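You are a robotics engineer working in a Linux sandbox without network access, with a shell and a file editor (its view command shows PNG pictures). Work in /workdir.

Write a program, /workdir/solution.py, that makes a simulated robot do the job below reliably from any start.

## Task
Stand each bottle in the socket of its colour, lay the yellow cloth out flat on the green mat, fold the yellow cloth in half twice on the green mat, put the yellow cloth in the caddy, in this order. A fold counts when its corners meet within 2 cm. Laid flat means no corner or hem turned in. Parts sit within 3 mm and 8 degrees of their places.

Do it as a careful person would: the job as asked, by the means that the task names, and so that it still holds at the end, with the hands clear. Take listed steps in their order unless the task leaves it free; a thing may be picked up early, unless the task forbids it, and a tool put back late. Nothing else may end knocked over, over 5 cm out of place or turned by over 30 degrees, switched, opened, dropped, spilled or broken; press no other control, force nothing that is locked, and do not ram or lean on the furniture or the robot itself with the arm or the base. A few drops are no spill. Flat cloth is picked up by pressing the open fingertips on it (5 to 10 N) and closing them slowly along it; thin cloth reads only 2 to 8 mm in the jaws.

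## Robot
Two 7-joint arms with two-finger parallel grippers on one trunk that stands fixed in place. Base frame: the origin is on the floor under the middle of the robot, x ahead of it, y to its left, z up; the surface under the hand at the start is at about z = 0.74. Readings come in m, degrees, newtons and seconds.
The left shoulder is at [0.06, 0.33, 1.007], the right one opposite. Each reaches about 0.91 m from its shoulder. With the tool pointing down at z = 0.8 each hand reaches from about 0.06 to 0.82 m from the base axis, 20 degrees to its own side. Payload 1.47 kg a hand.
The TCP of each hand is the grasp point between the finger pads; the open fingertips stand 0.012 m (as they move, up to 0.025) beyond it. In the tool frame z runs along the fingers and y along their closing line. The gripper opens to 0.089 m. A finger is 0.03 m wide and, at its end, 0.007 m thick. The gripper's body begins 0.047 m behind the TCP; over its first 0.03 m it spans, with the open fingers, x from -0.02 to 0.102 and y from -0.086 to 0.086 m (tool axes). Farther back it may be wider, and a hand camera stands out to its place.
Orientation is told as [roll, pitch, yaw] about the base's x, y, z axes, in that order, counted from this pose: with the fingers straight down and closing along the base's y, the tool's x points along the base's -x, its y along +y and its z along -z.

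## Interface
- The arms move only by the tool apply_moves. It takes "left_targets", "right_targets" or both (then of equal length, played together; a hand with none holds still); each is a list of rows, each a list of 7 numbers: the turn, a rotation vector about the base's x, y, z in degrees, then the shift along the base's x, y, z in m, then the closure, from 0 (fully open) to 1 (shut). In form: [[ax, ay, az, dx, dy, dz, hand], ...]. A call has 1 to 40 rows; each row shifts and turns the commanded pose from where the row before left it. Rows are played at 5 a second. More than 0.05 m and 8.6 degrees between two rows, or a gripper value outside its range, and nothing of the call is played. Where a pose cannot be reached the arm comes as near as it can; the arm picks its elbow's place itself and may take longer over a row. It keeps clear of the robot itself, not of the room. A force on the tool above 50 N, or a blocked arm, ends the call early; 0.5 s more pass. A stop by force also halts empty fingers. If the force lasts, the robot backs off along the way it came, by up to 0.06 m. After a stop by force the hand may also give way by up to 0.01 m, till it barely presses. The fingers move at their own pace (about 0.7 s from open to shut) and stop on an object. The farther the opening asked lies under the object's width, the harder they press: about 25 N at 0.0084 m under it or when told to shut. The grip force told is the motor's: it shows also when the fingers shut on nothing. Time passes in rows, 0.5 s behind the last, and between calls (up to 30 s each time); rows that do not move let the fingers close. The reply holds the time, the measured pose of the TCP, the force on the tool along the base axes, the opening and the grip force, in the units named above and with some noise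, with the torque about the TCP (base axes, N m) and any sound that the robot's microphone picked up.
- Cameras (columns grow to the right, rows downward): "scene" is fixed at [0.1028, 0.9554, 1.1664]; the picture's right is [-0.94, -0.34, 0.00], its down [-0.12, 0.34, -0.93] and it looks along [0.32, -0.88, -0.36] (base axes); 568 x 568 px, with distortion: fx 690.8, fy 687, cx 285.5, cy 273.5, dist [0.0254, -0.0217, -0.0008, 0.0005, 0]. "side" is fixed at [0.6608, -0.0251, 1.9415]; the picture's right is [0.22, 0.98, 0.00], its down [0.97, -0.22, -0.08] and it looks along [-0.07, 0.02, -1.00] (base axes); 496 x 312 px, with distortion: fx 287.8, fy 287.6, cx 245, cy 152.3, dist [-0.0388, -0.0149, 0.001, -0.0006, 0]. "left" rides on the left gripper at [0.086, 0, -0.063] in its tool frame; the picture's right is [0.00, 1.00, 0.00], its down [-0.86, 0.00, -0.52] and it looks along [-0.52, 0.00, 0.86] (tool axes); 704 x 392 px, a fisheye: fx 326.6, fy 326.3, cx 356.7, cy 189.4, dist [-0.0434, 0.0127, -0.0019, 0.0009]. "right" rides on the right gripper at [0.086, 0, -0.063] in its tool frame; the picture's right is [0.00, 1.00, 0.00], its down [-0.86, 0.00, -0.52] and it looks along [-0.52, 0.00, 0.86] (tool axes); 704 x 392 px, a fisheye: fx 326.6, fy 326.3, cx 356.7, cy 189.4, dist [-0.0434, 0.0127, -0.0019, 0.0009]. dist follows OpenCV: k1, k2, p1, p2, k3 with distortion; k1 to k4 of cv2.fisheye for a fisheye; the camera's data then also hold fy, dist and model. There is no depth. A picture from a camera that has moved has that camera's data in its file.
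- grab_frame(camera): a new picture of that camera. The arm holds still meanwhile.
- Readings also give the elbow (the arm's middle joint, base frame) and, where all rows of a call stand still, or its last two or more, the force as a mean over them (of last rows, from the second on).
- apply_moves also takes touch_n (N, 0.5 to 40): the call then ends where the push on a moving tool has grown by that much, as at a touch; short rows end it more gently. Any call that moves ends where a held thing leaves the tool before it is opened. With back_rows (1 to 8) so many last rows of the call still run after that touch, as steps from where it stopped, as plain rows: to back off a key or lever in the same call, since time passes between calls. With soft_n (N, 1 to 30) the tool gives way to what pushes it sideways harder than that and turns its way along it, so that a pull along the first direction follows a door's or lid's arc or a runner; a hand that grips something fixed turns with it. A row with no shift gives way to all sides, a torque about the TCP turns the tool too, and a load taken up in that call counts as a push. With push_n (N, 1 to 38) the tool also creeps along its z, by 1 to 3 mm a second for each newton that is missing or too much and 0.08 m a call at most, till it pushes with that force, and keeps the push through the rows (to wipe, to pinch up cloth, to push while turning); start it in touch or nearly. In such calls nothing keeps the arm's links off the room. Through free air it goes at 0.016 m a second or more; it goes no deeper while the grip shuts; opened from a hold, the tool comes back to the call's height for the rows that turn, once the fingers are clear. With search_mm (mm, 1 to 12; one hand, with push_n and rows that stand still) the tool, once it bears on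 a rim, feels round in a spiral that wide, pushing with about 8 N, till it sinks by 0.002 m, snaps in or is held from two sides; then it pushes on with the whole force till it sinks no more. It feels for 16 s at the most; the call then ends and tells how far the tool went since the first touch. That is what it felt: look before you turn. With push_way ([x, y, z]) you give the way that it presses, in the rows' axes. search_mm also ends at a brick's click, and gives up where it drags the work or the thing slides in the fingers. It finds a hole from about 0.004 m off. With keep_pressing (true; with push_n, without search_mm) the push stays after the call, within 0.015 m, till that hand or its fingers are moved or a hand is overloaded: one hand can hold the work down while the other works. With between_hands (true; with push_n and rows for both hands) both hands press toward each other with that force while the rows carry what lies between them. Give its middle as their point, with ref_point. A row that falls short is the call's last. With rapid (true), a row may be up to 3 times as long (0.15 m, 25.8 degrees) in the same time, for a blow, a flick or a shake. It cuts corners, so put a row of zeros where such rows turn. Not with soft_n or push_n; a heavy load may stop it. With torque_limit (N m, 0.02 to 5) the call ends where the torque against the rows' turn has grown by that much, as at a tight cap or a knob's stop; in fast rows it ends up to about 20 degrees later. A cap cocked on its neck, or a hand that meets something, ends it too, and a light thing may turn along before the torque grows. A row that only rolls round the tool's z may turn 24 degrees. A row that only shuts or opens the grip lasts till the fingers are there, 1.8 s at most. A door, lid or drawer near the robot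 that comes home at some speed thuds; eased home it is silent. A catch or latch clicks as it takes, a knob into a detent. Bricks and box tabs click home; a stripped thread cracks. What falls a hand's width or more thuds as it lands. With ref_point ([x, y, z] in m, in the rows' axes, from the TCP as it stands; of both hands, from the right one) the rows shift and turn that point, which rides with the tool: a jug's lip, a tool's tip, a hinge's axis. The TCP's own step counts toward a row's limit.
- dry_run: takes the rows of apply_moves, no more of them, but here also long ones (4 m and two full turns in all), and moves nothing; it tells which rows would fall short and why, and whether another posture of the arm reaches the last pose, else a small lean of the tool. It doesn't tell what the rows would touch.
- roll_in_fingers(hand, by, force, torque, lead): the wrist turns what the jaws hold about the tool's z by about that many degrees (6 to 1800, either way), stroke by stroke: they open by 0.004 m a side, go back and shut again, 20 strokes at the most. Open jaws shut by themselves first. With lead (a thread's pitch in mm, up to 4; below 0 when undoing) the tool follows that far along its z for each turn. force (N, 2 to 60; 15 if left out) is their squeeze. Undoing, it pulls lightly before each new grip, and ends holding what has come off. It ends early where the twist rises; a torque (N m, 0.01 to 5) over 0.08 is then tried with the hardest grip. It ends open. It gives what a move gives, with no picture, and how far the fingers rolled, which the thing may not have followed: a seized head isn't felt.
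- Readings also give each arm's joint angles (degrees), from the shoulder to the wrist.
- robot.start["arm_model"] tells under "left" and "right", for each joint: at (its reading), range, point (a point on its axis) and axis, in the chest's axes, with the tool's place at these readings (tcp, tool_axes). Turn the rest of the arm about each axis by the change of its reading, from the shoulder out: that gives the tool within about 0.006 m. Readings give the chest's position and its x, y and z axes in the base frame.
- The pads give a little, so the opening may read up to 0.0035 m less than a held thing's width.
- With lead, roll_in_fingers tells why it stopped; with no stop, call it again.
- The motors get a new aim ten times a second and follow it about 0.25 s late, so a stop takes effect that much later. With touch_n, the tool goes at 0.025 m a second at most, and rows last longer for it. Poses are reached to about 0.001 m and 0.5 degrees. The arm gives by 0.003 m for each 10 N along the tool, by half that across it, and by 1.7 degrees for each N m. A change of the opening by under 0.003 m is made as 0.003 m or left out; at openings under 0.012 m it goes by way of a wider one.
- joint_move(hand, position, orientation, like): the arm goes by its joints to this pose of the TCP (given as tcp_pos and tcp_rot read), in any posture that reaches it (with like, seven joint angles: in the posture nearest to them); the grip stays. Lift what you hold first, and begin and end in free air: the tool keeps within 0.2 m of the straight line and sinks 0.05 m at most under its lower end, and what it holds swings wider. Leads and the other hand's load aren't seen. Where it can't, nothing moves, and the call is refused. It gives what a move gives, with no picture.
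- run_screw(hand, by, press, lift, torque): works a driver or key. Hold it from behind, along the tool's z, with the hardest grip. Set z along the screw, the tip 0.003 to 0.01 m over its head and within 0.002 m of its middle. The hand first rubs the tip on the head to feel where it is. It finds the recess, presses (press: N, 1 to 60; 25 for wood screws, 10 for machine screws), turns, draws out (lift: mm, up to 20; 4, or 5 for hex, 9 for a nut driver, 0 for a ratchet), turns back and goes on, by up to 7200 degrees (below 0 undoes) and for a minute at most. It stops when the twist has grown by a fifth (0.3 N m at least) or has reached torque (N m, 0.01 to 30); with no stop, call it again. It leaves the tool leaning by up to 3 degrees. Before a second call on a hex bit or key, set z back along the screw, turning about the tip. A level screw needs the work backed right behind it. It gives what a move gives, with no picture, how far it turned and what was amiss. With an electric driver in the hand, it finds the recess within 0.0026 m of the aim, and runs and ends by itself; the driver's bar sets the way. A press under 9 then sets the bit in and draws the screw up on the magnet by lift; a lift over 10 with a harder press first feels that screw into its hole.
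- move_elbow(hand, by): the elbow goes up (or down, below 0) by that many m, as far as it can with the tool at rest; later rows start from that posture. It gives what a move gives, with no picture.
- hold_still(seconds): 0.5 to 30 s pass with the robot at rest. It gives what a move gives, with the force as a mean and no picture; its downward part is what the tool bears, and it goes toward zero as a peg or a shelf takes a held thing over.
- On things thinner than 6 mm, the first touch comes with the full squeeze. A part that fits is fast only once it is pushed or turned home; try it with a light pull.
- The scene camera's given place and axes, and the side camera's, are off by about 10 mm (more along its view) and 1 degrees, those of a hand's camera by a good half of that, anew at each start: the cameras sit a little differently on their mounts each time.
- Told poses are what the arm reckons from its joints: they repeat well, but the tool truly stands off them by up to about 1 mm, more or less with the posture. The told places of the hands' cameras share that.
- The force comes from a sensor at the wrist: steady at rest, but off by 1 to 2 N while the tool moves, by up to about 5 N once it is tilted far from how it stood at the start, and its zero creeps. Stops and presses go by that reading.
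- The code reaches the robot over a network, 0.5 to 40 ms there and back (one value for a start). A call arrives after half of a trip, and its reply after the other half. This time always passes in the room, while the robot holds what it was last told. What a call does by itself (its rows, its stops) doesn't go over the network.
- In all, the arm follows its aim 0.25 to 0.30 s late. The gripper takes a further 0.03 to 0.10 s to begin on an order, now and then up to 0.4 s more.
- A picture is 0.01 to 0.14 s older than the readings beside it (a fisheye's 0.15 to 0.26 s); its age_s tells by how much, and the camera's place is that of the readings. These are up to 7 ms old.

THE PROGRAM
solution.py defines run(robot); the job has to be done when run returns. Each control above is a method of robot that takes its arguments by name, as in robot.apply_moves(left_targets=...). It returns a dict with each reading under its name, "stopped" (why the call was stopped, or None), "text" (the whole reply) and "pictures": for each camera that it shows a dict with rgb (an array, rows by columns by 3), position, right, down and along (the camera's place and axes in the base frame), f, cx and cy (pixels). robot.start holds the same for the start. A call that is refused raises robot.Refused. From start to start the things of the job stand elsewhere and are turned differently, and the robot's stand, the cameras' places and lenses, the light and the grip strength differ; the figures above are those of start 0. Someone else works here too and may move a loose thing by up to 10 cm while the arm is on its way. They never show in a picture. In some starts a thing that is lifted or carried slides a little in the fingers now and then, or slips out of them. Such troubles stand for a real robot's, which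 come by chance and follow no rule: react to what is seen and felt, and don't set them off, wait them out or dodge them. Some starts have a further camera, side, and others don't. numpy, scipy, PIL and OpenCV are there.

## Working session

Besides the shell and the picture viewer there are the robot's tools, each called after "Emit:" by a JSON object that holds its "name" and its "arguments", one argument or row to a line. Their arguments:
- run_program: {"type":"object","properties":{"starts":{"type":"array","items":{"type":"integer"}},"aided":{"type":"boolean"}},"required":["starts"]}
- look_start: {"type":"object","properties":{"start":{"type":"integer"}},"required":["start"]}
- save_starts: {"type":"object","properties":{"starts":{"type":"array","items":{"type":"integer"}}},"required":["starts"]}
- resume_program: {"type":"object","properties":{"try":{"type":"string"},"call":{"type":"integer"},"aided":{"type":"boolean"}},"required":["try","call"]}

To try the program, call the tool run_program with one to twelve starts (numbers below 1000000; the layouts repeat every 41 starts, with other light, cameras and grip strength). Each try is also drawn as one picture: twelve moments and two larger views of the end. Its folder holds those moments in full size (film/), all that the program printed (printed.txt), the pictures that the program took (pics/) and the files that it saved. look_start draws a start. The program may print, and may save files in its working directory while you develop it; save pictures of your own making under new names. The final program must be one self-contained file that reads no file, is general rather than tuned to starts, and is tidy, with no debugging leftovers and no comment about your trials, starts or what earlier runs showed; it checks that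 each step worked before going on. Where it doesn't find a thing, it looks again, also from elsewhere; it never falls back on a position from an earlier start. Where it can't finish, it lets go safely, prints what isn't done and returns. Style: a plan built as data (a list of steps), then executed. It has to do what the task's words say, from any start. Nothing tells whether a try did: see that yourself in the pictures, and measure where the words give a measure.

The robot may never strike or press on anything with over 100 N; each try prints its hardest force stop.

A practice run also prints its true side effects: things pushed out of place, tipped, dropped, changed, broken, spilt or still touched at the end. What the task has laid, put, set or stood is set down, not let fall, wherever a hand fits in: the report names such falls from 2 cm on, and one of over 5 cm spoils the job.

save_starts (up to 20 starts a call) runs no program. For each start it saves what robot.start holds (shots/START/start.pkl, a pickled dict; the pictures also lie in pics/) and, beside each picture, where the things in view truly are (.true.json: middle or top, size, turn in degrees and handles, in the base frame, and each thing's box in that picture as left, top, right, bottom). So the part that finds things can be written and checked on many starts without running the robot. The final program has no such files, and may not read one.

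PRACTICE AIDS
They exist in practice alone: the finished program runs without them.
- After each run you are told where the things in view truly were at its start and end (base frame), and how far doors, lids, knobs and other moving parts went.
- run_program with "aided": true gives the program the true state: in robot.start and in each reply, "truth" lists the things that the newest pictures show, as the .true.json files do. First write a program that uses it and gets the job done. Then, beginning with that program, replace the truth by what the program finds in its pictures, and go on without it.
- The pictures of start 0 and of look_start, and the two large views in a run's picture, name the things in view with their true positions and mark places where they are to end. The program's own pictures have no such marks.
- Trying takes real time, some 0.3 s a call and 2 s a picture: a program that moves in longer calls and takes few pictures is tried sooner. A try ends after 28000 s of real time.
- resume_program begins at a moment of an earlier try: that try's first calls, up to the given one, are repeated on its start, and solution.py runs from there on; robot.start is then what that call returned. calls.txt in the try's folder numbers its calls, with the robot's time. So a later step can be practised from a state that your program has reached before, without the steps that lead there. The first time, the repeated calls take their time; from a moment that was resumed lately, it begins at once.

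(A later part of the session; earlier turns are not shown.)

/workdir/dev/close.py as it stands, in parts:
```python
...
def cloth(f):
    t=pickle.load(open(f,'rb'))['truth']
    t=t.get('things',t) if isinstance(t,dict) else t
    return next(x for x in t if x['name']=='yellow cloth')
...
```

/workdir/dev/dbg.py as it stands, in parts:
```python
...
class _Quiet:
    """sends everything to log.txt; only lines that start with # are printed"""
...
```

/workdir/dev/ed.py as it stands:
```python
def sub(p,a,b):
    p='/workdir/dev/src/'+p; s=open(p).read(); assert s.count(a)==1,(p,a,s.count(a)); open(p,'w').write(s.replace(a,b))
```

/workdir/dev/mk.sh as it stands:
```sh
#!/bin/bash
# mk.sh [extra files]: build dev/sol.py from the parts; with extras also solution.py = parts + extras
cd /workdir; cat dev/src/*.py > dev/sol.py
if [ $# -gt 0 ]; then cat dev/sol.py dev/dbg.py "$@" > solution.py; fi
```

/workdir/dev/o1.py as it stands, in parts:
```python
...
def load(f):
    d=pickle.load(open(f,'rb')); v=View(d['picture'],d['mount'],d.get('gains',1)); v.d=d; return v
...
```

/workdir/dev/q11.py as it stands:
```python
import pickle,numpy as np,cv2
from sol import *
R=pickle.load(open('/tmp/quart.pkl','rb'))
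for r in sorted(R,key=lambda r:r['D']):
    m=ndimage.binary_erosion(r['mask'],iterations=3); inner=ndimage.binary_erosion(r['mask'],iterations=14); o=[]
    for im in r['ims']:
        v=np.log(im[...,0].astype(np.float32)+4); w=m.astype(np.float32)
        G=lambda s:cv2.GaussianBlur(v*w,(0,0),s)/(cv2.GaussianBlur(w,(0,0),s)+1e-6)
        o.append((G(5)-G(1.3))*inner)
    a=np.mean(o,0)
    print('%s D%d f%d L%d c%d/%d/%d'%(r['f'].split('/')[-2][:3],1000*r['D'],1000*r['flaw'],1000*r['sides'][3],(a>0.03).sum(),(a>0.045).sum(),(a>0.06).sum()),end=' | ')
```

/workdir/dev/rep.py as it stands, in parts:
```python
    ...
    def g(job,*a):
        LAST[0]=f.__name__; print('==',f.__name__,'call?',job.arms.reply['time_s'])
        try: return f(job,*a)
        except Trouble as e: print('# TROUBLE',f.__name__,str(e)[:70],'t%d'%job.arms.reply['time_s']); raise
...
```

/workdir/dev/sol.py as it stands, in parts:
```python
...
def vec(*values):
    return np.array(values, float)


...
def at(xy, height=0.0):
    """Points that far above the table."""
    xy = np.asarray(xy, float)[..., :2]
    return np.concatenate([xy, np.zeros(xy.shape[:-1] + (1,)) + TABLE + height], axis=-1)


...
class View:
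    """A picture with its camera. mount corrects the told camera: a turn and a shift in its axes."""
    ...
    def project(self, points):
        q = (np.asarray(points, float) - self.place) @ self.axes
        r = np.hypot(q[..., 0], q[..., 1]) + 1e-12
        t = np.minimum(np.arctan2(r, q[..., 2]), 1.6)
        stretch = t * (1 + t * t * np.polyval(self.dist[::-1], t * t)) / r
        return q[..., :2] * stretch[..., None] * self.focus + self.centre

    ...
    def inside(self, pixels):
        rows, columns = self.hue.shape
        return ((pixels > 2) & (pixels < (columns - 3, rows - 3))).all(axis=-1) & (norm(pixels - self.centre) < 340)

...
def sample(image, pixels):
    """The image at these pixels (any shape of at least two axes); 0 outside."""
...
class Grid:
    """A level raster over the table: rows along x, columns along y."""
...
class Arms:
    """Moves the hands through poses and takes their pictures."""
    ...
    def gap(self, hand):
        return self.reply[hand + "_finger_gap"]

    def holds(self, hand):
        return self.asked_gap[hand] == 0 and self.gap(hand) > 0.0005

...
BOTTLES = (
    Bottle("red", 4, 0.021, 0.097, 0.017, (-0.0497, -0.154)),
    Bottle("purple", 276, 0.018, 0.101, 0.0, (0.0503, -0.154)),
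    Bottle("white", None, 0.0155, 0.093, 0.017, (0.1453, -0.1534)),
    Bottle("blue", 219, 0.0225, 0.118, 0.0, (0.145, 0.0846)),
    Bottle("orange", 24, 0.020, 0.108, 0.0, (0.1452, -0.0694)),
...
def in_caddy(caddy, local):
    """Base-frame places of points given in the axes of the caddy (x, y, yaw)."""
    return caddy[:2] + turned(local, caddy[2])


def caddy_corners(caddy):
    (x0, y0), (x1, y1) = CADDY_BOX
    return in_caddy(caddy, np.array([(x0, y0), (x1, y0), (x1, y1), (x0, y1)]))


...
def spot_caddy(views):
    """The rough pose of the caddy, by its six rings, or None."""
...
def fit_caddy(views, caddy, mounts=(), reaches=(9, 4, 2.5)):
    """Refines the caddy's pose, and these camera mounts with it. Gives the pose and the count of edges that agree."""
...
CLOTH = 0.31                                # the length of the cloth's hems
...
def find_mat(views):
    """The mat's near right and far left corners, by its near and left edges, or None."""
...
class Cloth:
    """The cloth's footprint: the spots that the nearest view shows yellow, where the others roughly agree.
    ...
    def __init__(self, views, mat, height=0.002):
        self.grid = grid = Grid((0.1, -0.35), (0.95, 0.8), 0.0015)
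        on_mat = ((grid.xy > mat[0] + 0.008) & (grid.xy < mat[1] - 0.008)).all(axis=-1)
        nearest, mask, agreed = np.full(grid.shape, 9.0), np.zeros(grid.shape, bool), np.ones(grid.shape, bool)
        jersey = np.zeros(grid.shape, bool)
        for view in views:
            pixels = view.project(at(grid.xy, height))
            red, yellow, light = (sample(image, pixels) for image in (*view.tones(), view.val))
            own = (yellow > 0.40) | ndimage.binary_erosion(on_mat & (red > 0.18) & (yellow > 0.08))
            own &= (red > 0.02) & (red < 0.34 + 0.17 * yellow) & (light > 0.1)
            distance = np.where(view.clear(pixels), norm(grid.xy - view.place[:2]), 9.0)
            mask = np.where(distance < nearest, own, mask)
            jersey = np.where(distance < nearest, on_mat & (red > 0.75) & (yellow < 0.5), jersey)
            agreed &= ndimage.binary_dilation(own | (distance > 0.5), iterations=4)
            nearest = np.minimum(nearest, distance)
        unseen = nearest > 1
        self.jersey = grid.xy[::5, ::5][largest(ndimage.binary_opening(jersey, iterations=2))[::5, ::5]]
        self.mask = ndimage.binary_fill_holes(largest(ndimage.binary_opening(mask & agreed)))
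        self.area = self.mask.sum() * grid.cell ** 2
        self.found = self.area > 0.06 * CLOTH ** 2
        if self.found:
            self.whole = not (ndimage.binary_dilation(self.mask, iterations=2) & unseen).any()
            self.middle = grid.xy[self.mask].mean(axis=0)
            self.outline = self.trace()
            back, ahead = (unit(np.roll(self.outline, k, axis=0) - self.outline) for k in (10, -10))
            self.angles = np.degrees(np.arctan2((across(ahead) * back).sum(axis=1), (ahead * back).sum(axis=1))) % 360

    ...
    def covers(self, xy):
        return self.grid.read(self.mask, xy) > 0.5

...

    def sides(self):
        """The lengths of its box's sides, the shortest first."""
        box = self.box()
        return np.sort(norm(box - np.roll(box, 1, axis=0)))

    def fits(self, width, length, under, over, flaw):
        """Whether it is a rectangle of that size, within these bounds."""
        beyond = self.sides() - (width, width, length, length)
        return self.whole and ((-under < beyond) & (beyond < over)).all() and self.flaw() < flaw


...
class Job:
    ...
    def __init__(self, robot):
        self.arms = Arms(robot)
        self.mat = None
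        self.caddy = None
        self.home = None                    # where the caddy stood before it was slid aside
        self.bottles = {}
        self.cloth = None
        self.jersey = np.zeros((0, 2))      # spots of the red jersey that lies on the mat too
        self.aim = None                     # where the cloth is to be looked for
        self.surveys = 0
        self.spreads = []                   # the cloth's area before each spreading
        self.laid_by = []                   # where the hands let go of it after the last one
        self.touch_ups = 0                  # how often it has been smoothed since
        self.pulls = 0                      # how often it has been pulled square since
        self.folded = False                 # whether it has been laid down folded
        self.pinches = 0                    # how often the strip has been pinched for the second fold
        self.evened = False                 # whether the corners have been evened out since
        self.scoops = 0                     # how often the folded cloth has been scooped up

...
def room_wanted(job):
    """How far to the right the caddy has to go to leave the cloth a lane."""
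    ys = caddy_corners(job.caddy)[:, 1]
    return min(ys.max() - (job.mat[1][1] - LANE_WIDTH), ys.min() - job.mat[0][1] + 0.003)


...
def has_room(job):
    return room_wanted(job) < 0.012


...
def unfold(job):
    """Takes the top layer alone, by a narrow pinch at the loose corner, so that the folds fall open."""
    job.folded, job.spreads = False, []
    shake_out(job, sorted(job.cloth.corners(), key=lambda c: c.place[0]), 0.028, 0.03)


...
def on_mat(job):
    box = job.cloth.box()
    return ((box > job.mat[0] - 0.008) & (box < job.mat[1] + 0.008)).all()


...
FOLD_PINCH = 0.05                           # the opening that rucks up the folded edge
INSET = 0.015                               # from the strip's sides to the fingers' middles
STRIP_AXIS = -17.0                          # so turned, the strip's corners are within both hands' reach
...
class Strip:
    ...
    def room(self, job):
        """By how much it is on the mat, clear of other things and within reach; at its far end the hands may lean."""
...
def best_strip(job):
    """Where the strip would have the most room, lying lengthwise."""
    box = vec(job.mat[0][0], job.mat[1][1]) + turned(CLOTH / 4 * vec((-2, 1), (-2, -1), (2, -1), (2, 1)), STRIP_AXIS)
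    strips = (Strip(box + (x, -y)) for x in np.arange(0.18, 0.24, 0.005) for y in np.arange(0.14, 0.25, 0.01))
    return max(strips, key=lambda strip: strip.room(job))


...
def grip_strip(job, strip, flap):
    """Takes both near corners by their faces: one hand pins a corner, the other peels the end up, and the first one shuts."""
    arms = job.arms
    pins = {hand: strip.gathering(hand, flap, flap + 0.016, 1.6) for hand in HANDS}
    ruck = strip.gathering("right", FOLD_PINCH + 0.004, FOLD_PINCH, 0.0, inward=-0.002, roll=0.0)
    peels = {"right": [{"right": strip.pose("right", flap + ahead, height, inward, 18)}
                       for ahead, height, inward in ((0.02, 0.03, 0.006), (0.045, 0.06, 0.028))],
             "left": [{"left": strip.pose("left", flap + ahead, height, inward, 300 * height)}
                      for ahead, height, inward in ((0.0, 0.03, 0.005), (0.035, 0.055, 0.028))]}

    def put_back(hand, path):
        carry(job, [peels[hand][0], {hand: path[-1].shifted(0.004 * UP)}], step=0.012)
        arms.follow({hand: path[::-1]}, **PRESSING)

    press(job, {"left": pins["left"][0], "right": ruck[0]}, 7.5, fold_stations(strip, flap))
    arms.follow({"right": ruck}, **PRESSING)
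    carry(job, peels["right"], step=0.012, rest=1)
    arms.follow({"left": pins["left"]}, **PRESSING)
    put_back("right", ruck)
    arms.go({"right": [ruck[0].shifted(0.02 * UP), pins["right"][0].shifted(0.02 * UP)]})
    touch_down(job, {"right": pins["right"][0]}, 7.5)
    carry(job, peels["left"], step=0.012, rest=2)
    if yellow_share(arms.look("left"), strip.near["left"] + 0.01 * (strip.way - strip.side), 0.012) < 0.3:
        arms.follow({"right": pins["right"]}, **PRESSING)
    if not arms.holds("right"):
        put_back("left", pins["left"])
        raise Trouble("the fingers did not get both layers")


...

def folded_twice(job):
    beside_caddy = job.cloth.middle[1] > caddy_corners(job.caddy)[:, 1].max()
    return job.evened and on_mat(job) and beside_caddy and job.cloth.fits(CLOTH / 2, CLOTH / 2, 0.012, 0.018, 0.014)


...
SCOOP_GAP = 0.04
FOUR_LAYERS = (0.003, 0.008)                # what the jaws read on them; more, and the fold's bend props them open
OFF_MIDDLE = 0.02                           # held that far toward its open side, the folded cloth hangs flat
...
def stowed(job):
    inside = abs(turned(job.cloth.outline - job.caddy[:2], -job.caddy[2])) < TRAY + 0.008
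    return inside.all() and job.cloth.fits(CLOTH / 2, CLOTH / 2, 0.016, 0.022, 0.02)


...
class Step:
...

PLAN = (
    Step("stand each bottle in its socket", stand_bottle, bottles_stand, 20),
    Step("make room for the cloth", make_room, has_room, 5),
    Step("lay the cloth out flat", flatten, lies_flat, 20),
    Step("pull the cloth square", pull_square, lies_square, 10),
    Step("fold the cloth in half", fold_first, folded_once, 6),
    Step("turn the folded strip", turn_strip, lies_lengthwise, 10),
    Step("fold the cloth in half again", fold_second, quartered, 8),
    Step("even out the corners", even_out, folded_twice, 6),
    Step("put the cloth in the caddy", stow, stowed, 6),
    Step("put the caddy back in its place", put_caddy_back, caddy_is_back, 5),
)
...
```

```bash
cd /workdir/dev; cat src/40_bottles.py src/45_room.py; cat lim.py rep.py rs.py e1.py
```

```text
# ---------------------------------------------------------------- the bottles

LOW_CARRY, HIGH_CARRY = 0.035, 0.135        # lifts that clear the caddy's rim, and the other bottles


def bottle_points(places, without=None):
    """Points all over these bottles."""
    shapes = [circles(at(xy, FLOOR), UP, np.vstack([b.profile[1::2], (b.top, 0.002)]), 12)[0]
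              for b, xy in places.items() if b != without]
    return np.vstack([np.zeros((0, 3)), *shapes])


@dataclass
class Hold:
    """A hand round an upright bottle at xy, leaning about its closing line."""
    bottle: Bottle
    xy: np.ndarray
    yaw: float
    lean: float

    def pose(self, lift=0.0, shut=False):
        pose = Pose(vec(0, 0, 0), self.yaw, self.lean * heading(self.yaw), 0.0 if shut else 2 * self.bottle.radius + 0.016)
        return replace(pose, tip=at(self.xy, max(FLOOR + self.bottle.top - 0.040, 0.068) + lift) + TIP * pose.axes[:, 2])

    def toward(self, other, t):
        return replace(self, xy=self.xy + t * (other.xy - self.xy), yaw=self.yaw + t * (other.yaw - self.yaw))


def plan_carry(job, bottle, lift):
    """The hand and its holds at the bottle and at the socket that leave the most room, or None."""
    source, target = job.bottles[bottle], in_caddy(job.caddy, bottle.socket)
    others = bottle_points(job.bottles, bottle)
    if lift < HIGH_CARRY and any(to_segment(xy, source, target) < b.radius + bottle.radius + 0.008
                                 for b, xy in job.bottles.items() if b != bottle):
        return None
    options = []
    for hand in HANDS:
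        astray = max(abs(y - np.clip(y, *OWN_SIDE[hand])) for y in (source[1], target[1]))
        for lean in (0, -12, 12, -24, 24):
            ends = []
            for xy in (source, target):
                holds = [Hold(bottle, xy, yaw * SIDE[hand], lean) for yaw in range(0, 360, 15)]
                holds = [h for h in holds if yaw_fits(hand, h.pose(), 50) and slack(hand, h.pose(lift)) > 0.004]
                ends.append([(min(clearance(h.pose(), others), 0.012), h) for h in holds])
            options += [(min(a, b) + 0.1 * (a + b) - 2e-5 * abs(p.yaw - q.yaw) - 2e-4 * abs(lean) - 0.2 * astray
                         - 1e-5 * abs(p.yaw - easy_yaw(hand, source)), hand, p, q)
                        for a, p in ends[0] for b, q in ends[1] if min(a, b) > 0.002]
    for _, hand, grasp, seat in sorted(options, key=lambda o: -o[0])[:40]:
        way = (replace(grasp.toward(seat, t).pose(lift), gap=2 * bottle.radius) for t in np.linspace(0, 1, 10))
        if all(clearance(pose, others) > 0.004 for pose in way):
            return hand, grasp, seat, lift
    return None


def seated(job, bottle):
    return bottle in job.bottles and norm(job.bottles[bottle] - in_caddy(job.caddy, bottle.socket)) < 0.005


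def grips(arms, hand, bottle):
    return abs(arms.gap(hand) - 2 * bottle.radius) < 0.004


def take_bottle(job, hand, grasp, way):
    """Looks at the bottle once more from over it and grips it. Gives the hold."""
    arms, bottle = job.arms, grasp.bottle
    job.rest(OTHER[hand])
    job.rise(hand, height=HOVER)
    arms.travel({hand: above(hand, grasp.pose())}, rest=2)
    xy, share = fit_bottle([arms.look(hand)], bottle, job.bottles.pop(bottle))
    if share < 0.35 or norm(xy - grasp.xy) > 0.006:
        raise Trouble(f"the {bottle.name} bottle is not where it was")
    grasp = replace(grasp, xy=xy)
    arms.tuck(hand, [grasp.pose(), *way])
    arms.go({hand: above(hand, grasp.pose(), HOVER - 0.015)})
    if arms.meets(hand, grasp.pose(), 5):
        raise Trouble(f"the hand met something at the {bottle.name} bottle")
    arms.set_gap([hand], 0.0)
    if not grips(arms, hand, bottle):
        raise Trouble(f"the fingers missed the {bottle.name} bottle")
    return grasp


def leave_bottle(job, hand, hold):
    """Opens, rises and looks where the bottle stands."""
    arms, pose = job.arms, replace(job.arms.pose(hand), gap=hold.pose().gap)
    arms.set_gap([hand], pose.gap, rest=2)
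    arms.go({hand: [pose.shifted(0.04 * UP), above(hand, pose, max(HOVER, pose.tip[2] - TABLE + 0.04))]}, step=0.02, rest=2)
    xy, share = fit_bottle([arms.look(hand)], hold.bottle, hold.xy)
    if share > 0.35:
        job.bottles[hold.bottle] = xy


def carry_bottle(arms, hand, grasp, seat, lift):
    """Takes the bottle over its socket, gently and feeling for it. Tells whether it got there."""
    arms.go({hand: grasp.pose(lift, True)}, step=0.012, rest=1)
    legs = int(max(norm(seat.xy - grasp.xy) / 0.05, abs(seat.yaw - grasp.yaw) / 50)) + 1
    for leg in range(1, legs + 1):
        pose = grasp.toward(seat, leg / legs).pose(lift, True)
        arms.tuck(hand, [pose], stray=0.007)
        if not grips(arms, hand, grasp.bottle) or arms.meets(hand, pose, 2.5):
            return False
    return grips(arms, hand, grasp.bottle)


def lower_bottle(arms, hand, hold):
    """Lowers the bottle until it bears. Tells whether that is as deep as the floor."""
    if arms.meets(hand, hold.pose(-0.003, True), 3.5, 0.004) and arms.pose(hand).tip[2] > hold.pose(0.003).tip[2]:
        arms.play({hand: [[0] * 7] * 5}, push_n=5, push_way=[0, 0, -1])
    return arms.pose(hand).tip[2] < hold.pose(0.015).tip[2]


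def seat_bottle(arms, hand, seat):
    """Lowers the bottle into its socket, feeling for it if it bears on the rim. Tells whether it went in."""
    if not lower_bottle(arms, hand, seat) and grips(arms, hand, seat.bottle):
        arms.play({hand: [[0] * 7] * 3}, push_n=8, push_way=[0, 0, -1], search_mm=6)
    return arms.pose(hand).tip[2] < seat.pose(0.015).tip[2]


def stand_back(job, hand, grasp, seat):
    """Stands a bottle that has slid in the fingers on the tray's floor, at the nearest place on its way."""
    arms, way, room = job.arms, seat.xy - grasp.xy, TRAY - grasp.bottle.radius - 0.012
    came = share = np.clip((arms.pose(hand).tcp[:2] - grasp.xy) @ way / (way @ way), 0, 1)
    while share > 0 and (abs(turned(grasp.toward(seat, share).xy - job.caddy[:2], -job.caddy[2])) > room).any():
        share = max(share - 0.02, 0)
    spot = grasp.toward(seat, share)
    if arms.holds(hand) and share < came:
        lift = max(arms.pose(hand).tip[2] - spot.pose().tip[2], 2 * LOW_CARRY + 0.008)
        arms.go({hand: [grasp.toward(seat, came).pose(lift, True), spot.pose(lift, True)]}, step=0.008)
    if arms.holds(hand):
        lower_bottle(arms, hand, spot)
    leave_bottle(job, hand, spot)


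def stand_bottle(job):
    """Stands the bottle that is easiest to get at in its socket."""
    arms, waiting = job.arms, [b for b in job.bottles if not seated(job, b)]
    plans = (plan_carry(job, b, lift) for lift in (LOW_CARRY, HIGH_CARRY) for b in waiting)
    hand, grasp, seat, lift = next(filter(None, plans), (None,) * 4)
    if hand is None:
        raise Trouble("the hands can't get at any bottle")
    grasp = take_bottle(job, hand, grasp, [grasp.pose(lift), seat.pose(lift), seat.pose(), above(hand, seat.pose())])
    if not (carry_bottle(arms, hand, grasp, seat, lift) and seat_bottle(arms, hand, seat)):
        stand_back(job, hand, grasp, seat)
        raise Trouble(f"the {seat.bottle.name} bottle slid in the fingers")
    leave_bottle(job, hand, seat)
    if bottles_stand(job):
        job.look_at_caddy(hand)


def bottles_stand(job):
    return all(seated(job, bottle) for bottle in BOTTLES)


# ---------------------------------------------------------------- making room

FREE_WALLS = (vec(-0.107, 0.0), vec(0.0, 0.118))        # the middles of the tray's walls that no socket stands at
CADDY_WEIGHT = vec(0.06, -0.05)                         # its centre of mass with the bottles in their sockets
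LANE_WIDTH = CLOTH + 0.10


def wall_grips(job, way):
    """Hands and poses astride a wall of the tray, in line with the caddy's weight, the best first."""
    local = turned(way, -job.caddy[2])
    wall = max(FREE_WALLS, key=lambda w: abs(unit(w) @ local))
    normal = unit(wall)
    in_line = CADDY_WEIGHT + local * ((wall - CADDY_WEIGHT) @ normal) / (local @ normal)
    bottles, options = bottle_points(job.bottles), []
    for along in np.linspace(-0.07, 0.07, 15):
        spot = wall + along * across(normal)
        tip = at(in_caddy(job.caddy, spot), RIM - 0.012)
        near_cloth = job.cloth.covers(tip[:2] + 0.025 * heading(np.arange(0, 360, 30))).any()
        for hand in HANDS:
            for yaw in bearing(across(normal)) + job.caddy[2] + np.arange(-720, 720, 180):
                pose = Pose(tip, yaw, gap=0.02)
                ends = (pose, pose.shifted(np.append(way, 0)))
                if yaw_fits(hand, pose, 40) and all(slack(hand, p) > 0 for p in ends) and clearance(pose, bottles) > 0.006:
                    astray = max(abs(p.tip[1] - np.clip(p.tip[1], *OWN_SIDE[hand])) for p in ends)
                    cost = norm(spot - in_line) + astray + 0.1 * near_cloth + 1e-4 * abs(yaw - easy_yaw(hand, tip))
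                    options.append((cost, hand, pose))
    return [option[1:] for option in sorted(options, key=lambda o: o[0])]


def slide_caddy(job, way):
    """Takes the caddy by its wall, slides it that far and looks where it has come to."""
    arms, grips_found = job.arms, wall_grips(job, way)
    if not grips_found:
        raise Trouble("the hands can't get at the caddy's wall")
    hand, pose = grips_found[0]
    job.rest(OTHER[hand])
    job.rise(hand, height=HOVER)
    end = pose.shifted(np.append(way, 0))
    arms.tuck(hand, [above(hand, pose), pose, end])
    arms.go({hand: [above(hand, pose), pose.shifted(0.03 * UP)]})
    if arms.meets(hand, pose, 4):
        raise Trouble("the hand met something at the caddy's wall")
    arms.set_gap([hand], 0.0)
    job.bottles = {}
    arms.go({hand: replace(end, gap=0.0)}, step=0.006, rest=1)
    arms.set_gap([hand], pose.gap)
    arms.go({hand: [end.shifted(0.04 * UP), above(hand, end)]})
    job.caddy = job.caddy + np.append(way, 0)
    job.look_at_caddy(hand)


def room_wanted(job):
    """How far to the right the caddy has to go to leave the cloth a lane."""
    ys = caddy_corners(job.caddy)[:, 1]
    return min(ys.max() - (job.mat[1][1] - LANE_WIDTH), ys.min() - job.mat[0][1] + 0.003)


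def make_room(job):
    job.home = job.caddy if job.home is None else job.home
    slide_caddy(job, vec(0, -room_wanted(job)))


def has_room(job):
    return room_wanted(job) < 0.012


def put_caddy_back(job):
    slide_caddy(job, (job.home - job.caddy)[:2])


def caddy_is_back(job):
    return stowed(job) and (job.home is None or norm((job.home - job.caddy)[:2]) < 0.015)
PLAN=tuple(replace(s,tries=n) for s,n in zip(PLAN,(12,3,10,4,2,5,3,2,2,2)))

_sg=Arms.set_gap
def _sgap(self,hands,gap,rest=0):
    _sg(self,hands,gap,rest)
    if gap==0 and LAST[0]=='stow': print('# shut %.1f'%(1000*self.gap(hands[0])))
Arms.set_gap=_sgap
LIMIT=900
# ---- reports for development
import os as _os
START=int(_os.getcwd().split('start')[-1]); VAR=START//41
NAMES={'blue':'bike wash bottle','green':'wet lube bottle','orange':'chain cleaner bottle','white':'dry lube bottle','purple':'frame polish bottle','red':'tyre sealant bottle'}
_lac=Job.look_at_cloth; LAST=['start']
def _rep(job):
    n0=getattr(job.arms,'count',0)
    _lac(job); c=job.cloth; t=true_thing(job.arms.truth,'yellow cloth')
    o='# look %d%s %s A%.2f'%(job.arms.count,'+'*((job.arms.count-n0)//2-1),LAST[0],c.area/CLOTH**2)
    if c.area>0.9*CLOTH**2 or LAST[0][:4] in('fold','stow','put_','turn','even'): o+=' box %s f%d s%d'%(' '.join('%d'%round(x*1000) for x in c.sides()),round(c.flaw()*1000),round(skew(c)[1]*1000))
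    if LAST[0]=='turn_strip': o+=' ax%d r%d'%(Strip(c.box()).axis,1000*Strip(c.box()).room(job))
    if t:
        k=np.array(t['own_corners']); P=[(i,j) for i in range(4) for j in range(i)]
        d=np.sort([norm(k[i]-k[j]) for i,j in P]); e=np.sort([norm((k[i]-k[j])[:2]) for i,j in P]); I=lambda v:' '.join('%d'%round(x*1000) for x in v)
        o+=' |%.2f z %s'%(t['lies_open'],I(k[:,2]-0.74))
        if LAST[0] in('fold_first','turn_strip') or (LAST[0]=='fold_second' and c.area>0.45*CLOTH**2): o+=' d %s xy %s'%(I(d[:2]),I(e[:2]))
        elif LAST[0] in('fold_second','stow','put_caddy_back','even_out'): o+=' D%s '%I(d[-1:])+' '.join('%d,%d'%tuple(np.round(1000*q)) for q in turned(k[:,:2]-k[:,:2].mean(0),18))
        elif t['lies_open']>0.9: o+=' d %s'%I(d[[0,1,4,5]])
    print(o+' t%d'%job.arms.reply['time_s'])
Job.look_at_cloth=_rep
def _named(f):
    def g(job,*a):
        LAST[0]=f.__name__; print('==',f.__name__,'call?',job.arms.reply['time_s'])
        try: return f(job,*a)
        except Trouble as e: print('# TROUBLE',f.__name__,str(e)[:70],'t%d'%job.arms.reply['time_s']); raise
    g.__name__=f.__name__; return g
_spread=spread
def spread(job,g):
    LAST[0]='spread'; t=true_thing(job.arms.truth,'yellow cloth')
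    if t:
        k=np.array(t['own_corners'])[:,:2]; LAST[0]+='(%s)'%','.join('%d'%np.argmin(norm(k-c.place))+('' if norm(k-c.place).min()<0.012 else '?') for c in g.corners)
    _spread(job,g)
unfold=_named(unfold); draw=_named(draw); iron=_named(iron); shake_out=_named(shake_out)
_survey=survey
def survey(job):
    try: _survey(job)
    except Trouble as e: print('# TROUBLE survey',e,[b.name for b in job.bottles]); raise
_fit_caddy=fit_caddy
def fit_caddy(v,*a):
    r=_fit_caddy(v,*a); print('   caddy',r,len(v)); return r
_follow=Arms.follow
def _fol(self,paths,rest=0,**o):
    _follow(self,paths,rest,**o)
    if 'push_n' in o and all(p[-1].gap==0 for p in paths.values()): print('# pinched',*['%.1f'%(1000*self.gap(h)) for h in paths],'from %.0f'%(1000*[*paths.values()][0][0].gap))
Arms.follow=_fol
def replan(): 
    global PLAN
    PLAN=tuple(replace(s,do=_named(globals()[s.do.__name__]),done=globals()[s.done.__name__]) for s in PLAN)
_run=run
def run(robot):
    replan(); _run(robot); print('# real %.0f'%(_time.time()-_T0))
_ys=yellow_share
def yellow_share(view,xy,r):
    v=_ys(view,xy,r); t=true_thing(view.truth,'yellow cloth'); o=''
    if t:
        k=np.array(t['own_corners']); k=k[np.argsort(norm(k[:,:2]-xy))[:2]]; o=' '.join('%d'%(1000*(z-0.74)) for z in k[:,2])
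    print('# lifted share %.2f z %s'%(v,o)); return v
_lo=look_over
def look_over(job,f): return _lo(job,f) and job.arms.reply['time_s']<LIMIT
LIMIT=800
def bottles_stand(job): return True
def revived(robot, prefix='143'):
    """a Job as the run had it at this moment"""
    import glob
    run='%s_start%d'%(prefix,START); job=Job(robot); job.arms.truth=None; t=robot.start['time_s']
    ds=[d for d in (_pickle.load(open(f,'rb')) for f in sorted(glob.glob('/workdir/runs/%s/v*.pkl'%run))) if d['t']<=t+0.5]
    for d in ds: job.arms.mount[d['hand']][:]=d['mount']; job.arms.gains[d['hand']]=d['gains']
    V=lambda ds:[View(d['picture'],job.arms.mount[d['hand']],d['gains']) for d in ds]
    views=V(ds[:8]); job.caddy=fit_caddy(views,spot_caddy(views[:2]))[0]; job.mat=find_mat(views[:2])
    if not has_room(job): job.home=job.caddy; job.caddy=job.caddy-vec(0,room_wanted(job),0)
    job.bottles={b:in_caddy(job.caddy,b.socket) for b in BOTTLES}
    pairs=[ds[k-1:k+1] for k in range(20,len(ds)) if ds[k-1]['hand']=='left' and ds[k]['hand']=='right' and ds[k]['t']-ds[k-1]['t']<1]
    job.jersey=max((Cloth(V(p),job.mat).jersey for p in pairs[:4]),key=len)
    job.cloth=Cloth(V(pairs[-1]),job.mat); job.aim=job.cloth.middle
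    return job
def corners_now(job,cam='scene'):
    r=job.arms.robot.grab_frame(camera=cam); c=true_thing(r.get('truth'),'yellow cloth')
    return None if not c else np.array(c['own_corners'])
def snap(job,tag,hand='left'):
    k=corners_now(job); p=job.arms.pose(hand)
    if k is not None: print('# ',tag,'g%.1f'%(job.arms.gap(hand)*1000),*[','.join('%d'%round(1000*x) for x in c-p.tip) for c in k],'D%d'%(1000*norm(k[:,None]-k).max()))
_sg=Arms.set_gap
def _sgap(self,hands,gap,rest=0):
    _sg(self,hands,gap,rest)
    if gap==0: print('# shut %.1f'%(1000*self.gap(hands[0])))
Arms.set_gap=_sgap
def run(robot):
    try: go(robot)
    except Trouble as e: print('# TROUBLE',e, open('log.txt').read().split('\n')[-2][-150:])
_carry=carry
def carry(job,st,**o):
    for k,s in enumerate(st):
        _carry(job,[s],**{**o,'rest':o.get('rest',0)*(k==len(st)-1)}); snap(job,'c%d'%k)
def go(robot):
    job=revived(robot,'126' if START<144 else '143'); snap(job,'first')
    stow(job); LAST[0]='stow'; job.look_at_cloth(); print('# stowed',stowed(job))
```

```bash
cd /workdir/dev; cp -r src src_v7; ./mk.sh >/dev/null; ls /tmp/quart.pkl && python3 q11.py; echo; cat dbg.py | head -70
```

```text
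/tmp/quart.pkl
143 D7 f10 L167 c0/0/0 | 143 D8 f7 L165 c292/32/1 | 126 D9 f7 L162 c0/0/0 | 126 D9 f9 L163 c1/0/0 | 143 D10 f9 L163 c1/0/0 | 126 D11 f3 L159 c4/0/0 | 126 D11 f10 L167 c173/50/38 | 126 D12 f11 L166 c0/0/0 | 126 D12 f11 L166 c0/0/0 | 143 D12 f5 L159 c14/0/0 | 140 D13 f8 L168 c6/0/0 | 083 D13 f6 L167 c0/0/0 | 143 D13 f4 L161 c0/0/0 | 098 D13 f3 L160 c1289/854/630 | 143 D13 f10 L162 c2/0/0 | 143 D14 f3 L168 c0/0/0 | 126 D14 f8 L161 c0/0/0 | 143 D15 f4 L161 c8/0/0 | 130 D15 f7 L164 c37/35/33 | 126 D15 f6 L160 c57/22/5 | 143 D16 f5 L159 c408/201/134 | 143 D16 f8 L165 c195/151/116 | 134 D16 f10 L175 c0/0/0 | 139 D17 f8 L171 c0/0/0 | 134 D17 f9 L178 c0/0/0 | 126 D18 f11 L161 c19/0/0 | 123 D19 f60 L173 c2330/2085/1852 | 123 D19 f10 L173 c141/52/3 | 130 D20 f5 L167 c0/0/0 | 143 D21 f11 L161 c32/0/0 | 143 D21 f21 L168 c510/292/236 | 128 D22 f10 L174 c21/4/0 | 137 D22 f9 L168 c17/0/0 | 102 D23 f9 L159 c515/301/241 | 131 D25 f9 L169 c0/0/0 | 124 D26 f71 L178 c2578/2298/2042 | 124 D26 f6 L166 c389/129/54 | 103 D29 f12 L173 c119/94/70 | 090 D29 f16 L175 c20/6/0 | 143 D32 f11 L165 c838/578/443 | 143 D34 f14 L188 c194/60/0 | 123 D34 f76 L167 c410/401/390 | 127 D35 f12 L164 c175/50/7 | 129 D36 f13 L164 c30/0/0 | 095 D37 f9 L159 c776/399/236 | 102 D37 f8 L158 c763/390/233 | 143 D38 f7 L162 c885/575/355 | 124 D39 f68 L180 c928/830/739 | 097 D39 f8 L175 c2143/1375/1036 | 101 D39 f7 L177 c2398/1415/973 | 114 D39 f9 L175 c2331/1455/982 | 143 D39 f18 L174 c444/240/65 | 130 D40 f7 L161 c5/0/0 | 101 D42 f6 L179 c2019/983/538 | 082 D43 f9 L169 c30/22/13 | 081 D49 f18 L181 c1202/799/530 | 143 D50 f14 L168 c687/386/170 | 132 D50 f8 L169 c43/0/0 | 129 D51 f13 L163 c12/0/0 | 132 D51 f10 L166 c60/0/0 | 104 D54 f12 L171 c0/0/0 | 129 D56 f15 L165 c2/0/0 | 


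# ---- development logging (not part of the final program)
import time as _time, pickle as _pickle
_play, _look = Arms.play, Arms.look
_T0 = _time.time()
def _log_play(self, rows, **options):
    t = _time.time(); guess = {}
    for h, r in rows.items():
        q = self.angles(h); tcp, ax = self.chain[h].solve(q)[:2]
        for row in r:
            tcp = tcp + row[3:6]; ax = Rotation.from_rotvec(row[:3], degrees=True).as_matrix() @ ax; q = self.chain[h].track(q, tcp, ax)
        guess[h] = self.chain[h].solve(q)[3][1][1:].round(2)
    try:
        _play(self, rows, **options)
    finally:
        L = self.reply
        x = [l[:220] for l in L['text'].split('\n') if not any(l.startswith(k) for k in ('time_s', 'left_', 'right_', 'chest', 'stops so', 'hardest press', 'left joints allow', 'right joints allow')) and 'as was asked' not in l]
        if VERBOSE or x:
            print('   . n%d t%.1f r%.0f' % (len(next(iter(rows.values()))), L['time_s'], _time.time() - t),
                  *['%s%s y%.0f l%s F%s g%.1f b%s p%s' % (h[0], self.pose(h).tip.round(4).tolist(), self.pose(h).yaw, self.pose(h).lean.round().tolist(), L[h + '_force'], L[h + '_finger_gap'] * 1000, self.chain[h].solve(self.angles(h))[3][1][1:].round(2), guess[h]) for h in rows],
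                  'TOUCH' if self.touched else '', *x)
def _log_look(self, hand):
    r = self.robot.grab_frame(camera=hand)
    self.truth = r.get('truth')
    self.count = getattr(self, 'count', 0) + 1
    if hand not in self.gains: self.gains[hand] = white_balance(r['pictures'][hand]['rgb'])
    v = View(r['pictures'][hand], self.mount[hand], self.gains[hand]); v.truth = self.truth; v.number = self.count
    if SAVE:
        _pickle.dump(dict(picture=r['pictures'][hand], hand=hand, mount=self.mount[hand].copy(), gains=self.gains[hand], truth=self.truth, t=self.reply['time_s'],
                          state={k: x for k, x in self.reply.items() if k not in ('pictures', 'truth')}), open('v%03d.pkl' % self.count, 'wb'))
    return v
_tuck = Arms.tuck
def _log_tuck(self, hand, way, **o):
    q = self.angles(hand); t = _time.time(); t0 = self.reply['time_s']
    n = _tuck(self, hand, way, **o)
    if VERBOSE and self.reply['time_s'] != t0:
        print('   . tuck', hand, q.round().tolist(), self.angles(hand).round().tolist(), self.chain[hand].solve(self.angles(hand))[3].round(2).tolist(), 't%.1f r%.0f' % (self.reply['time_s'], _time.time() - t), self.reply['stopped'] or '')
    return n
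Arms.tuck = _log_tuck
Arms.play, Arms.look = _log_play, _log_look
VERBOSE, SAVE = True, True
def true_thing(truth, name):
    if isinstance(truth, dict): truth = truth.get('things', truth)
    return next((t for t in truth or [] if t['name'] == name), None)
def spy(arms, cam='scene'):
    r = arms.robot.grab_frame(camera=cam)
    c = true_thing(r.get('truth'), 'yellow cloth')
    if c: print('   CLOTH', c['own_corners'], c['lies_open'], c['top_z'])
    return c

import sys as _sys
class _Quiet:
    """sends everything to log.txt; only lines that start with # are printed"""
    def __init__(self): self.f = open('log.txt', 'w'); self.out = _sys.stdout; self.line = ''
    def write(self, s):
        self.f.write(s); self.f.flush(); self.line += s
        while '\n' in self.line:
            l, self.line = self.line.split('\n', 1)
            if l.startswith(('#', 'Not done')): self.out.write(l + '\n'); self.out.flush()
    def flush(self): pass
_sys.stdout = _Quiet()
np.set_printoptions(suppress=True, precision=4, linewidth=200)
def revive(robot, run):
    """a Job with the mounts and caddy of an earlier run"""
    import glob, re
    job = Job(robot)
    for f in sorted(glob.glob('/workdir/runs/%s/v*.pkl' % run))[8:]:
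        d = _pickle.load(open(f, 'rb')); job.arms.mount[d['hand']][:] = d['mount']; job.arms.gains[d['hand']] = d.get('gains', np.ones(3))
    return job
```

```bash
cd /workdir/dev; cat > p1.py <<'EOF'
from ed import sub
sub('25_cloth.py', """        self.grid = grid = Grid((0.1, -0.35), (0.95, 0.8), 0.0015)
""", """        self.views = views
        self.grid = grid = Grid((0.1, -0.35), (0.95, 0.8), 0.0015)
""")
sub('25_cloth.py', """    def sides(self):""", '''    def creases(self):
        """The area of the narrow shadows well inside the folded cloth, which pleats and stray edges cast."""
        grid = Grid(self.middle - 0.125, self.middle + 0.125, 0.001)
        depth, shade = ndimage.distance_transform_edt(self.covers(grid.xy)), 0
        for view in self.views:
            light = np.log(sample(view.rgb[..., 0], view.project(at(grid.xy, 0.006))) + 4)
            wide, fine = (ndimage.gaussian_filter(light * (depth > 3), blur)
                          / ndimage.gaussian_filter(1e-6 + (depth > 3), blur) for blur in (5, 1.3))
            shade = shade + (wide - fine) / len(self.views)
        return ((shade > 0.03) & (depth > 13)).sum() * grid.cell ** 2

    def sides(self):''')
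sub('30_job.py', """        self.pinches = 0 """, """        self.fresh_starts = 0               # how often it has been unfolded again
        self.pinches = 0 """)
sub('50_spread.py', """    job.folded, job.spreads = False, []
""", """    job.folded, job.spreads, job.fresh_starts = False, [], job.fresh_starts + 1
""")
sub('60_fold.py', """def folded_twice(job):
    beside_caddy = job.cloth.middle[1] > caddy_corners(job.caddy)[:, 1].max()
    return job.evened and on_mat(job) and beside_caddy and job.cloth.fits(CLOTH / 2, CLOTH / 2, 0.012, 0.018, 0.014)
""", '''def neat_quarter(job):
    """Whether the cloth is a smooth square of half its size. The more often it was folded anew, the less is asked."""
    ease = 0.0005 * job.fresh_starts
    return (job.cloth.fits(CLOTH / 2, CLOTH / 2, 0.013 + ease, 0.018 + ease, 0.013 + ease)
            and job.cloth.creases() < 0.00035 + 0.07 * ease)


def folded_twice(job):
    beside_caddy = job.cloth.middle[1] > caddy_corners(job.caddy)[:, 1].max()
    return job.evened and on_mat(job) and beside_caddy and neat_quarter(job)
''')
sub('60_fold.py', "    return inside.all() and job.cloth.fits(CLOTH / 2, CLOTH / 2, 0.016, 0.022, 0.02)", "    return inside.all() and neat_quarter(job)")
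sub('60_fold.py', "FOUR_LAYERS = (0.003, 0.008) ", "FOUR_LAYERS = (0.0036, 0.008)")
sub('60_fold.py', """    if not arms.holds("right"):
        put_back("left", pins["left"])
""", """    if not (arms.holds("right") and arms.gap("right") > TWO_LAYERS):
        put_back("left", pins["left"])
""")
sub('60_fold.py', """INSET = 0.015 """, """TWO_LAYERS = 0.0019                         # the least that the jaws read on them
INSET = 0.015 """)
sub('70_plan.py', """PLAN = (
    Step("stand each bottle in its socket", stand_bottle, bottles_stand, 20),
    Step("make room for the cloth", make_room, has_room, 5),
    Step("lay the cloth out flat", flatten, lies_flat, 20),
    Step("pull the cloth square", pull_square, lies_square, 10),
    Step("fold the cloth in half", fold_first, folded_once, 6),
    Step("turn the folded strip", turn_strip, lies_lengthwise, 10),
    Step("fold the cloth in half again", fold_second, quartered, 8),
    Step("even out the corners", even_out, folded_twice, 6),
    Step("put the cloth in the caddy", stow, stowed, 6),
""", """PLAN = (
    Step("stand each bottle in its socket", stand_bottle, bottles_stand, 24),
    Step("make room for the cloth", make_room, has_room, 5),
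    Step("lay the cloth out flat", flatten, lies_flat, 70),
    Step("pull the cloth square", pull_square, lies_square, 30),
    Step("fold the cloth in half", fold_first, folded_once, 12),
    Step("turn the folded strip", turn_strip, lies_lengthwise, 24),
    Step("fold the cloth in half again", fold_second, quartered, 18),
    Step("even out the corners", even_out, folded_twice, 12),
    Step("put the cloth in the caddy", stow, stowed, 15),
""")
EOF
python3 p1.py; sed -i "s/^    if LAST\[0\]=='turn_strip'/    if 0.2<c.area\/CLOTH**2<0.36 and LAST[0][:4] in('fold','stow','put_','even'): o+=' c%d'%(1e6*c.creases())\n&/" rep.py; ./mk.sh; cat smoke2.py; cat > q12.py <<'EOF'
import pickle,glob,numpy as np,sys
from sol import *
class J: pass
for run in sys.argv[1:]:
    ds=[pickle.load(open(f,'rb')) for f in sorted(glob.glob('/workdir/runs/%s/v*.pkl'%run))]
    M={d['hand']:d['mount'] for d in ds}
    V=lambda ds:[View(d['picture'],M[d['hand']],d['gains']) for d in ds]
    job=J(); views=V(ds[:8]); job.caddy=fit_caddy(views,spot_caddy(views[:2]))[0]; job.mat=find_mat(views[:2])
    if not has_room(job): job.caddy=job.caddy-vec(0,room_wanted(job),0)
    job.bottles={b:in_caddy(job.caddy,b.socket) for b in BOTTLES}
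    pairs=[ds[k-1:k+1] for k in range(20,len(ds)) if ds[k-1]['hand']=='left' and ds[k]['hand']=='right' and ds[k]['t']-ds[k-1]['t']<1]
    job.jersey=max((Cloth(V(p),job.mat).jersey for p in pairs[:4]),key=len)
    s=best_strip(job); print(run,np.round(job.mat,3).tolist(),job.caddy.round(3),s.middle.round(3),round(s.room(job),4), s.near['right'].round(3), caddy_corners(job.caddy)[:,1].max().round(3))
    c=Cloth(V(pairs[-1]),job.mat); print(c.creases()*1e6)
EOF
python3 q12.py 143_start145 143_start153 143_start155 143_start151 143_start149
```

```text
# smoke2.py RUN 'step:picture numbers' ...: runs single steps of solution.py on the stand-in with that run's pictures
import os,sys,runpy,traceback,types
from mock import *
rr=sys.argv[1]; r=Mock(); P=lambda n: pickle.load(open('/workdir/runs/%s/v%03d.pkl'%(rr,int(n)),'rb'))
os.makedirs('/tmp/smoke_start'+rr.split('start')[1],exist_ok=True); os.chdir('/tmp/smoke_start'+rr.split('start')[1])
S=types.ModuleType('S'); sys.modules['S']=S; exec(compile(open('/workdir/solution.py').read(),'solution.py','exec'),S.__dict__)
job=S.Job(r); r.frames=[P(n) for n in range(1,9)]; S.survey(job)
for a in sys.argv[2:]:
    name,nums=a.rsplit(':',1); r.frames=[P(n) for n in nums.split(',') if n]; c=r.calls
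    try: print('#',name,eval(name,S.__dict__,dict(job=job,r=r)),r.calls-c,'left',len(r.frames))
    except Exception as e: print('#',name,'RAISED',repr(e)); isinstance(e,S.Trouble) or traceback.print_exc()
print('# smoke: calls',r.calls,'tucks',r.tucks,'out %.2f'%r.out)
143_start145 [[0.242, -0.252], [0.782, 0.498]] [ 4.8800e-01 -2.6000e-02  2.7229e+02] [0.462 0.258] 0.025 [0.291 0.229] 0.088
2943.0
143_start153 [[0.245, -0.252], [0.785, 0.498]] [ 0.375 -0.041 -0.063] [0.44  0.298] 0.0109 [0.269 0.269] 0.079
461.99999999999994
143_start155 [[0.242, -0.3], [0.782, 0.45]] [ 0.386 -0.093  4.167] [0.437 0.3  ] 0.0123 [0.266 0.271] 0.04
4.0
143_start151 [[0.341, -0.249], [0.881, 0.501]] [ 0.475 -0.041  0.085] [0.526 0.311] 0.0089 [0.355 0.282] 0.08
696.9999999999999
143_start149 [[0.341, -0.252], [0.881, 0.498]] [ 0.475 -0.041 -0.129] [0.526 0.318] 0.0085 [0.355 0.289] 0.079
0.0
```

```bash
cd /workdir/dev; cat > lim.py <<'EOF'
_sg=Arms.set_gap
def _sgap(self,hands,gap,rest=0):
    _sg(self,hands,gap,rest)
    if gap==0 and LAST[0]=='stow': print('# shut %.1f'%(1000*self.gap(hands[0])))
Arms.set_gap=_sgap
LIMIT=2100
_Quiet.SHOWN=('# real','Not done: put the caddy')
EOF
sed -i "s/if l.startswith(('#', 'Not done')):/if l.startswith(self.SHOWN):/; s/^    def flush(self): pass/    SHOWN = ('#', 'Not done')\n&/" dbg.py
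cat > sm.py <<'EOF'
# sm.py RUNPREFIX [starts]: compact story of runs
import sys,glob,re
for r in sorted(glob.glob('/workdir/runs/%s_start*'%sys.argv[1])):
    if sys.argv[2:] and r.split('start')[1] not in sys.argv[2:]: continue
    o=[]
    for l in open(r+'/log.txt'):
        l=l.strip()
        m=re.match(r'# look (\d+)\+* (\S+) A(\S+)(.*) t(\d+)',l)
        if m:
            n,s,A,x,t=m.groups(); g=lambda p:(re.search(p,x) or [0,''])[1]
            if s.startswith('spread'): o.append('sp%s'%A[-2:] if A<'1' else 'spF')
            elif s=='fold_first': o.append('\n  F1@%s[%s f%s d%s]'%(n,g(r'box ([\d ]+) f'),g(r' f(\d+)'),g(r' d ([\d ]+) xy')))
            elif s=='turn_strip': o.append('T[r%s d%s]'%(g(r' r(-?\d+)'),g(r' d ([\d ]+) xy')))
            elif s in('fold_second','even_out','stow','put_caddy_back'):
                b=g(r'box ([\d ]+) f').split() or ['','']
                o.append('%s@%s[%s-%s f%s c%s D%s]'%({'fold_second':'F2','even_out':'E','stow':'STOW','put_caddy_back':'BACK'}[s],n,b[0],b[-1],g(r' f(\d+)'),g(r' c(\d+)'),g(r' D(\d+)') or '/'+g(r' d ([\d ]+) xy')))
            elif s=='unfold' or s=='shake_out': o.append('%s%s'%('sh',A[-2:]))
            else: o.append({'pull_square':'sq','iron':'ir','draw':'dr','stand_bottle':'B','make_room':'room'}.get(s,s))
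        elif l.startswith('# TROUBLE'): o.append('!(%s)'%l[10:60])
        elif l.startswith('# pinched') and 'from 50' in l or l.startswith('# pinched') and len(l.split())==5: o.append('p'+l.split()[2])
        elif l.startswith('# shut'): o.append('g'+l.split()[2])
        elif l.startswith('== unfold'): o.append('\n  UNF t%s'%l.split()[-1].split('.')[0])
        elif l.startswith('Looking again'): o.append('!LA(%s)'%l[15:55])
        elif l.startswith('# real'): o.append('t%s %s'%(t,l[2:]))
        elif l.startswith('Not done: put the caddy'): o.append('NOTDONE')
    print(r.split('start')[1],' '.join(o))
EOF
python3 sm.py 143 148 152; ./mk.sh dev/rep.py dev/lim.py; python3 smoke2.py 143_start149 'job.look_at_cloth():37,38' 'flatten(job):' | tail -3
```

```text
148 B !(flatten the cloth slipped from the fingers t266) sp41 sp94 spF dr ir 
  F1@36[157 160 316 319 f7 d4 4] T[r14 d4 5] p5.2 p2.9 p3.6 F2@41[158-161 f4 c D15] E@43[156-162 f5 c D13] g6.0 STOW@47[155-190 f14 c D34] 
  UNF t598 sh27 sp44 sp86 spF dr NOTDONE t817 real 1662
152 B sp50 spF dr ir sq 
  F1@36[141 165 311 321 f8 d5 11] 
  UNF t487 sh41 sp82 sp84 spF 
  F1@46[153 168 316 318 f13 d5 41] 
  UNF t715 sh35 sp70 NOTDONE t796 real 1497
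```

```bash
cd /workdir/dev; sed -i 's/^LIMIT=2100/LIMIT=1400/' lim.py; ./mk.sh dev/rep.py dev/lim.py; python3 smoke2.py 143_start149 'job.look_at_cloth():37,38' 'flatten(job):'; tail -3 /tmp/smoke_start149/log.txt
```

```text
   . n4 t0.0 r0 l[0.559, 0.5697, 0.814] y135 l[30.0, 0.0] F[0.0, 0.0, 0.0] g40.0 b[0.58 1.19] p[0.58 1.19] r[0.559, 0.1377, 0.814] y-135 l[30.0, 0.0] F[0.0, 0.0, 0.0] g40.0 b[-0.21  1.22] p[-0.21  1.22]  
# flatten(job) None 11 left 0
# smoke: calls 28 tucks 12 out 0.44
```

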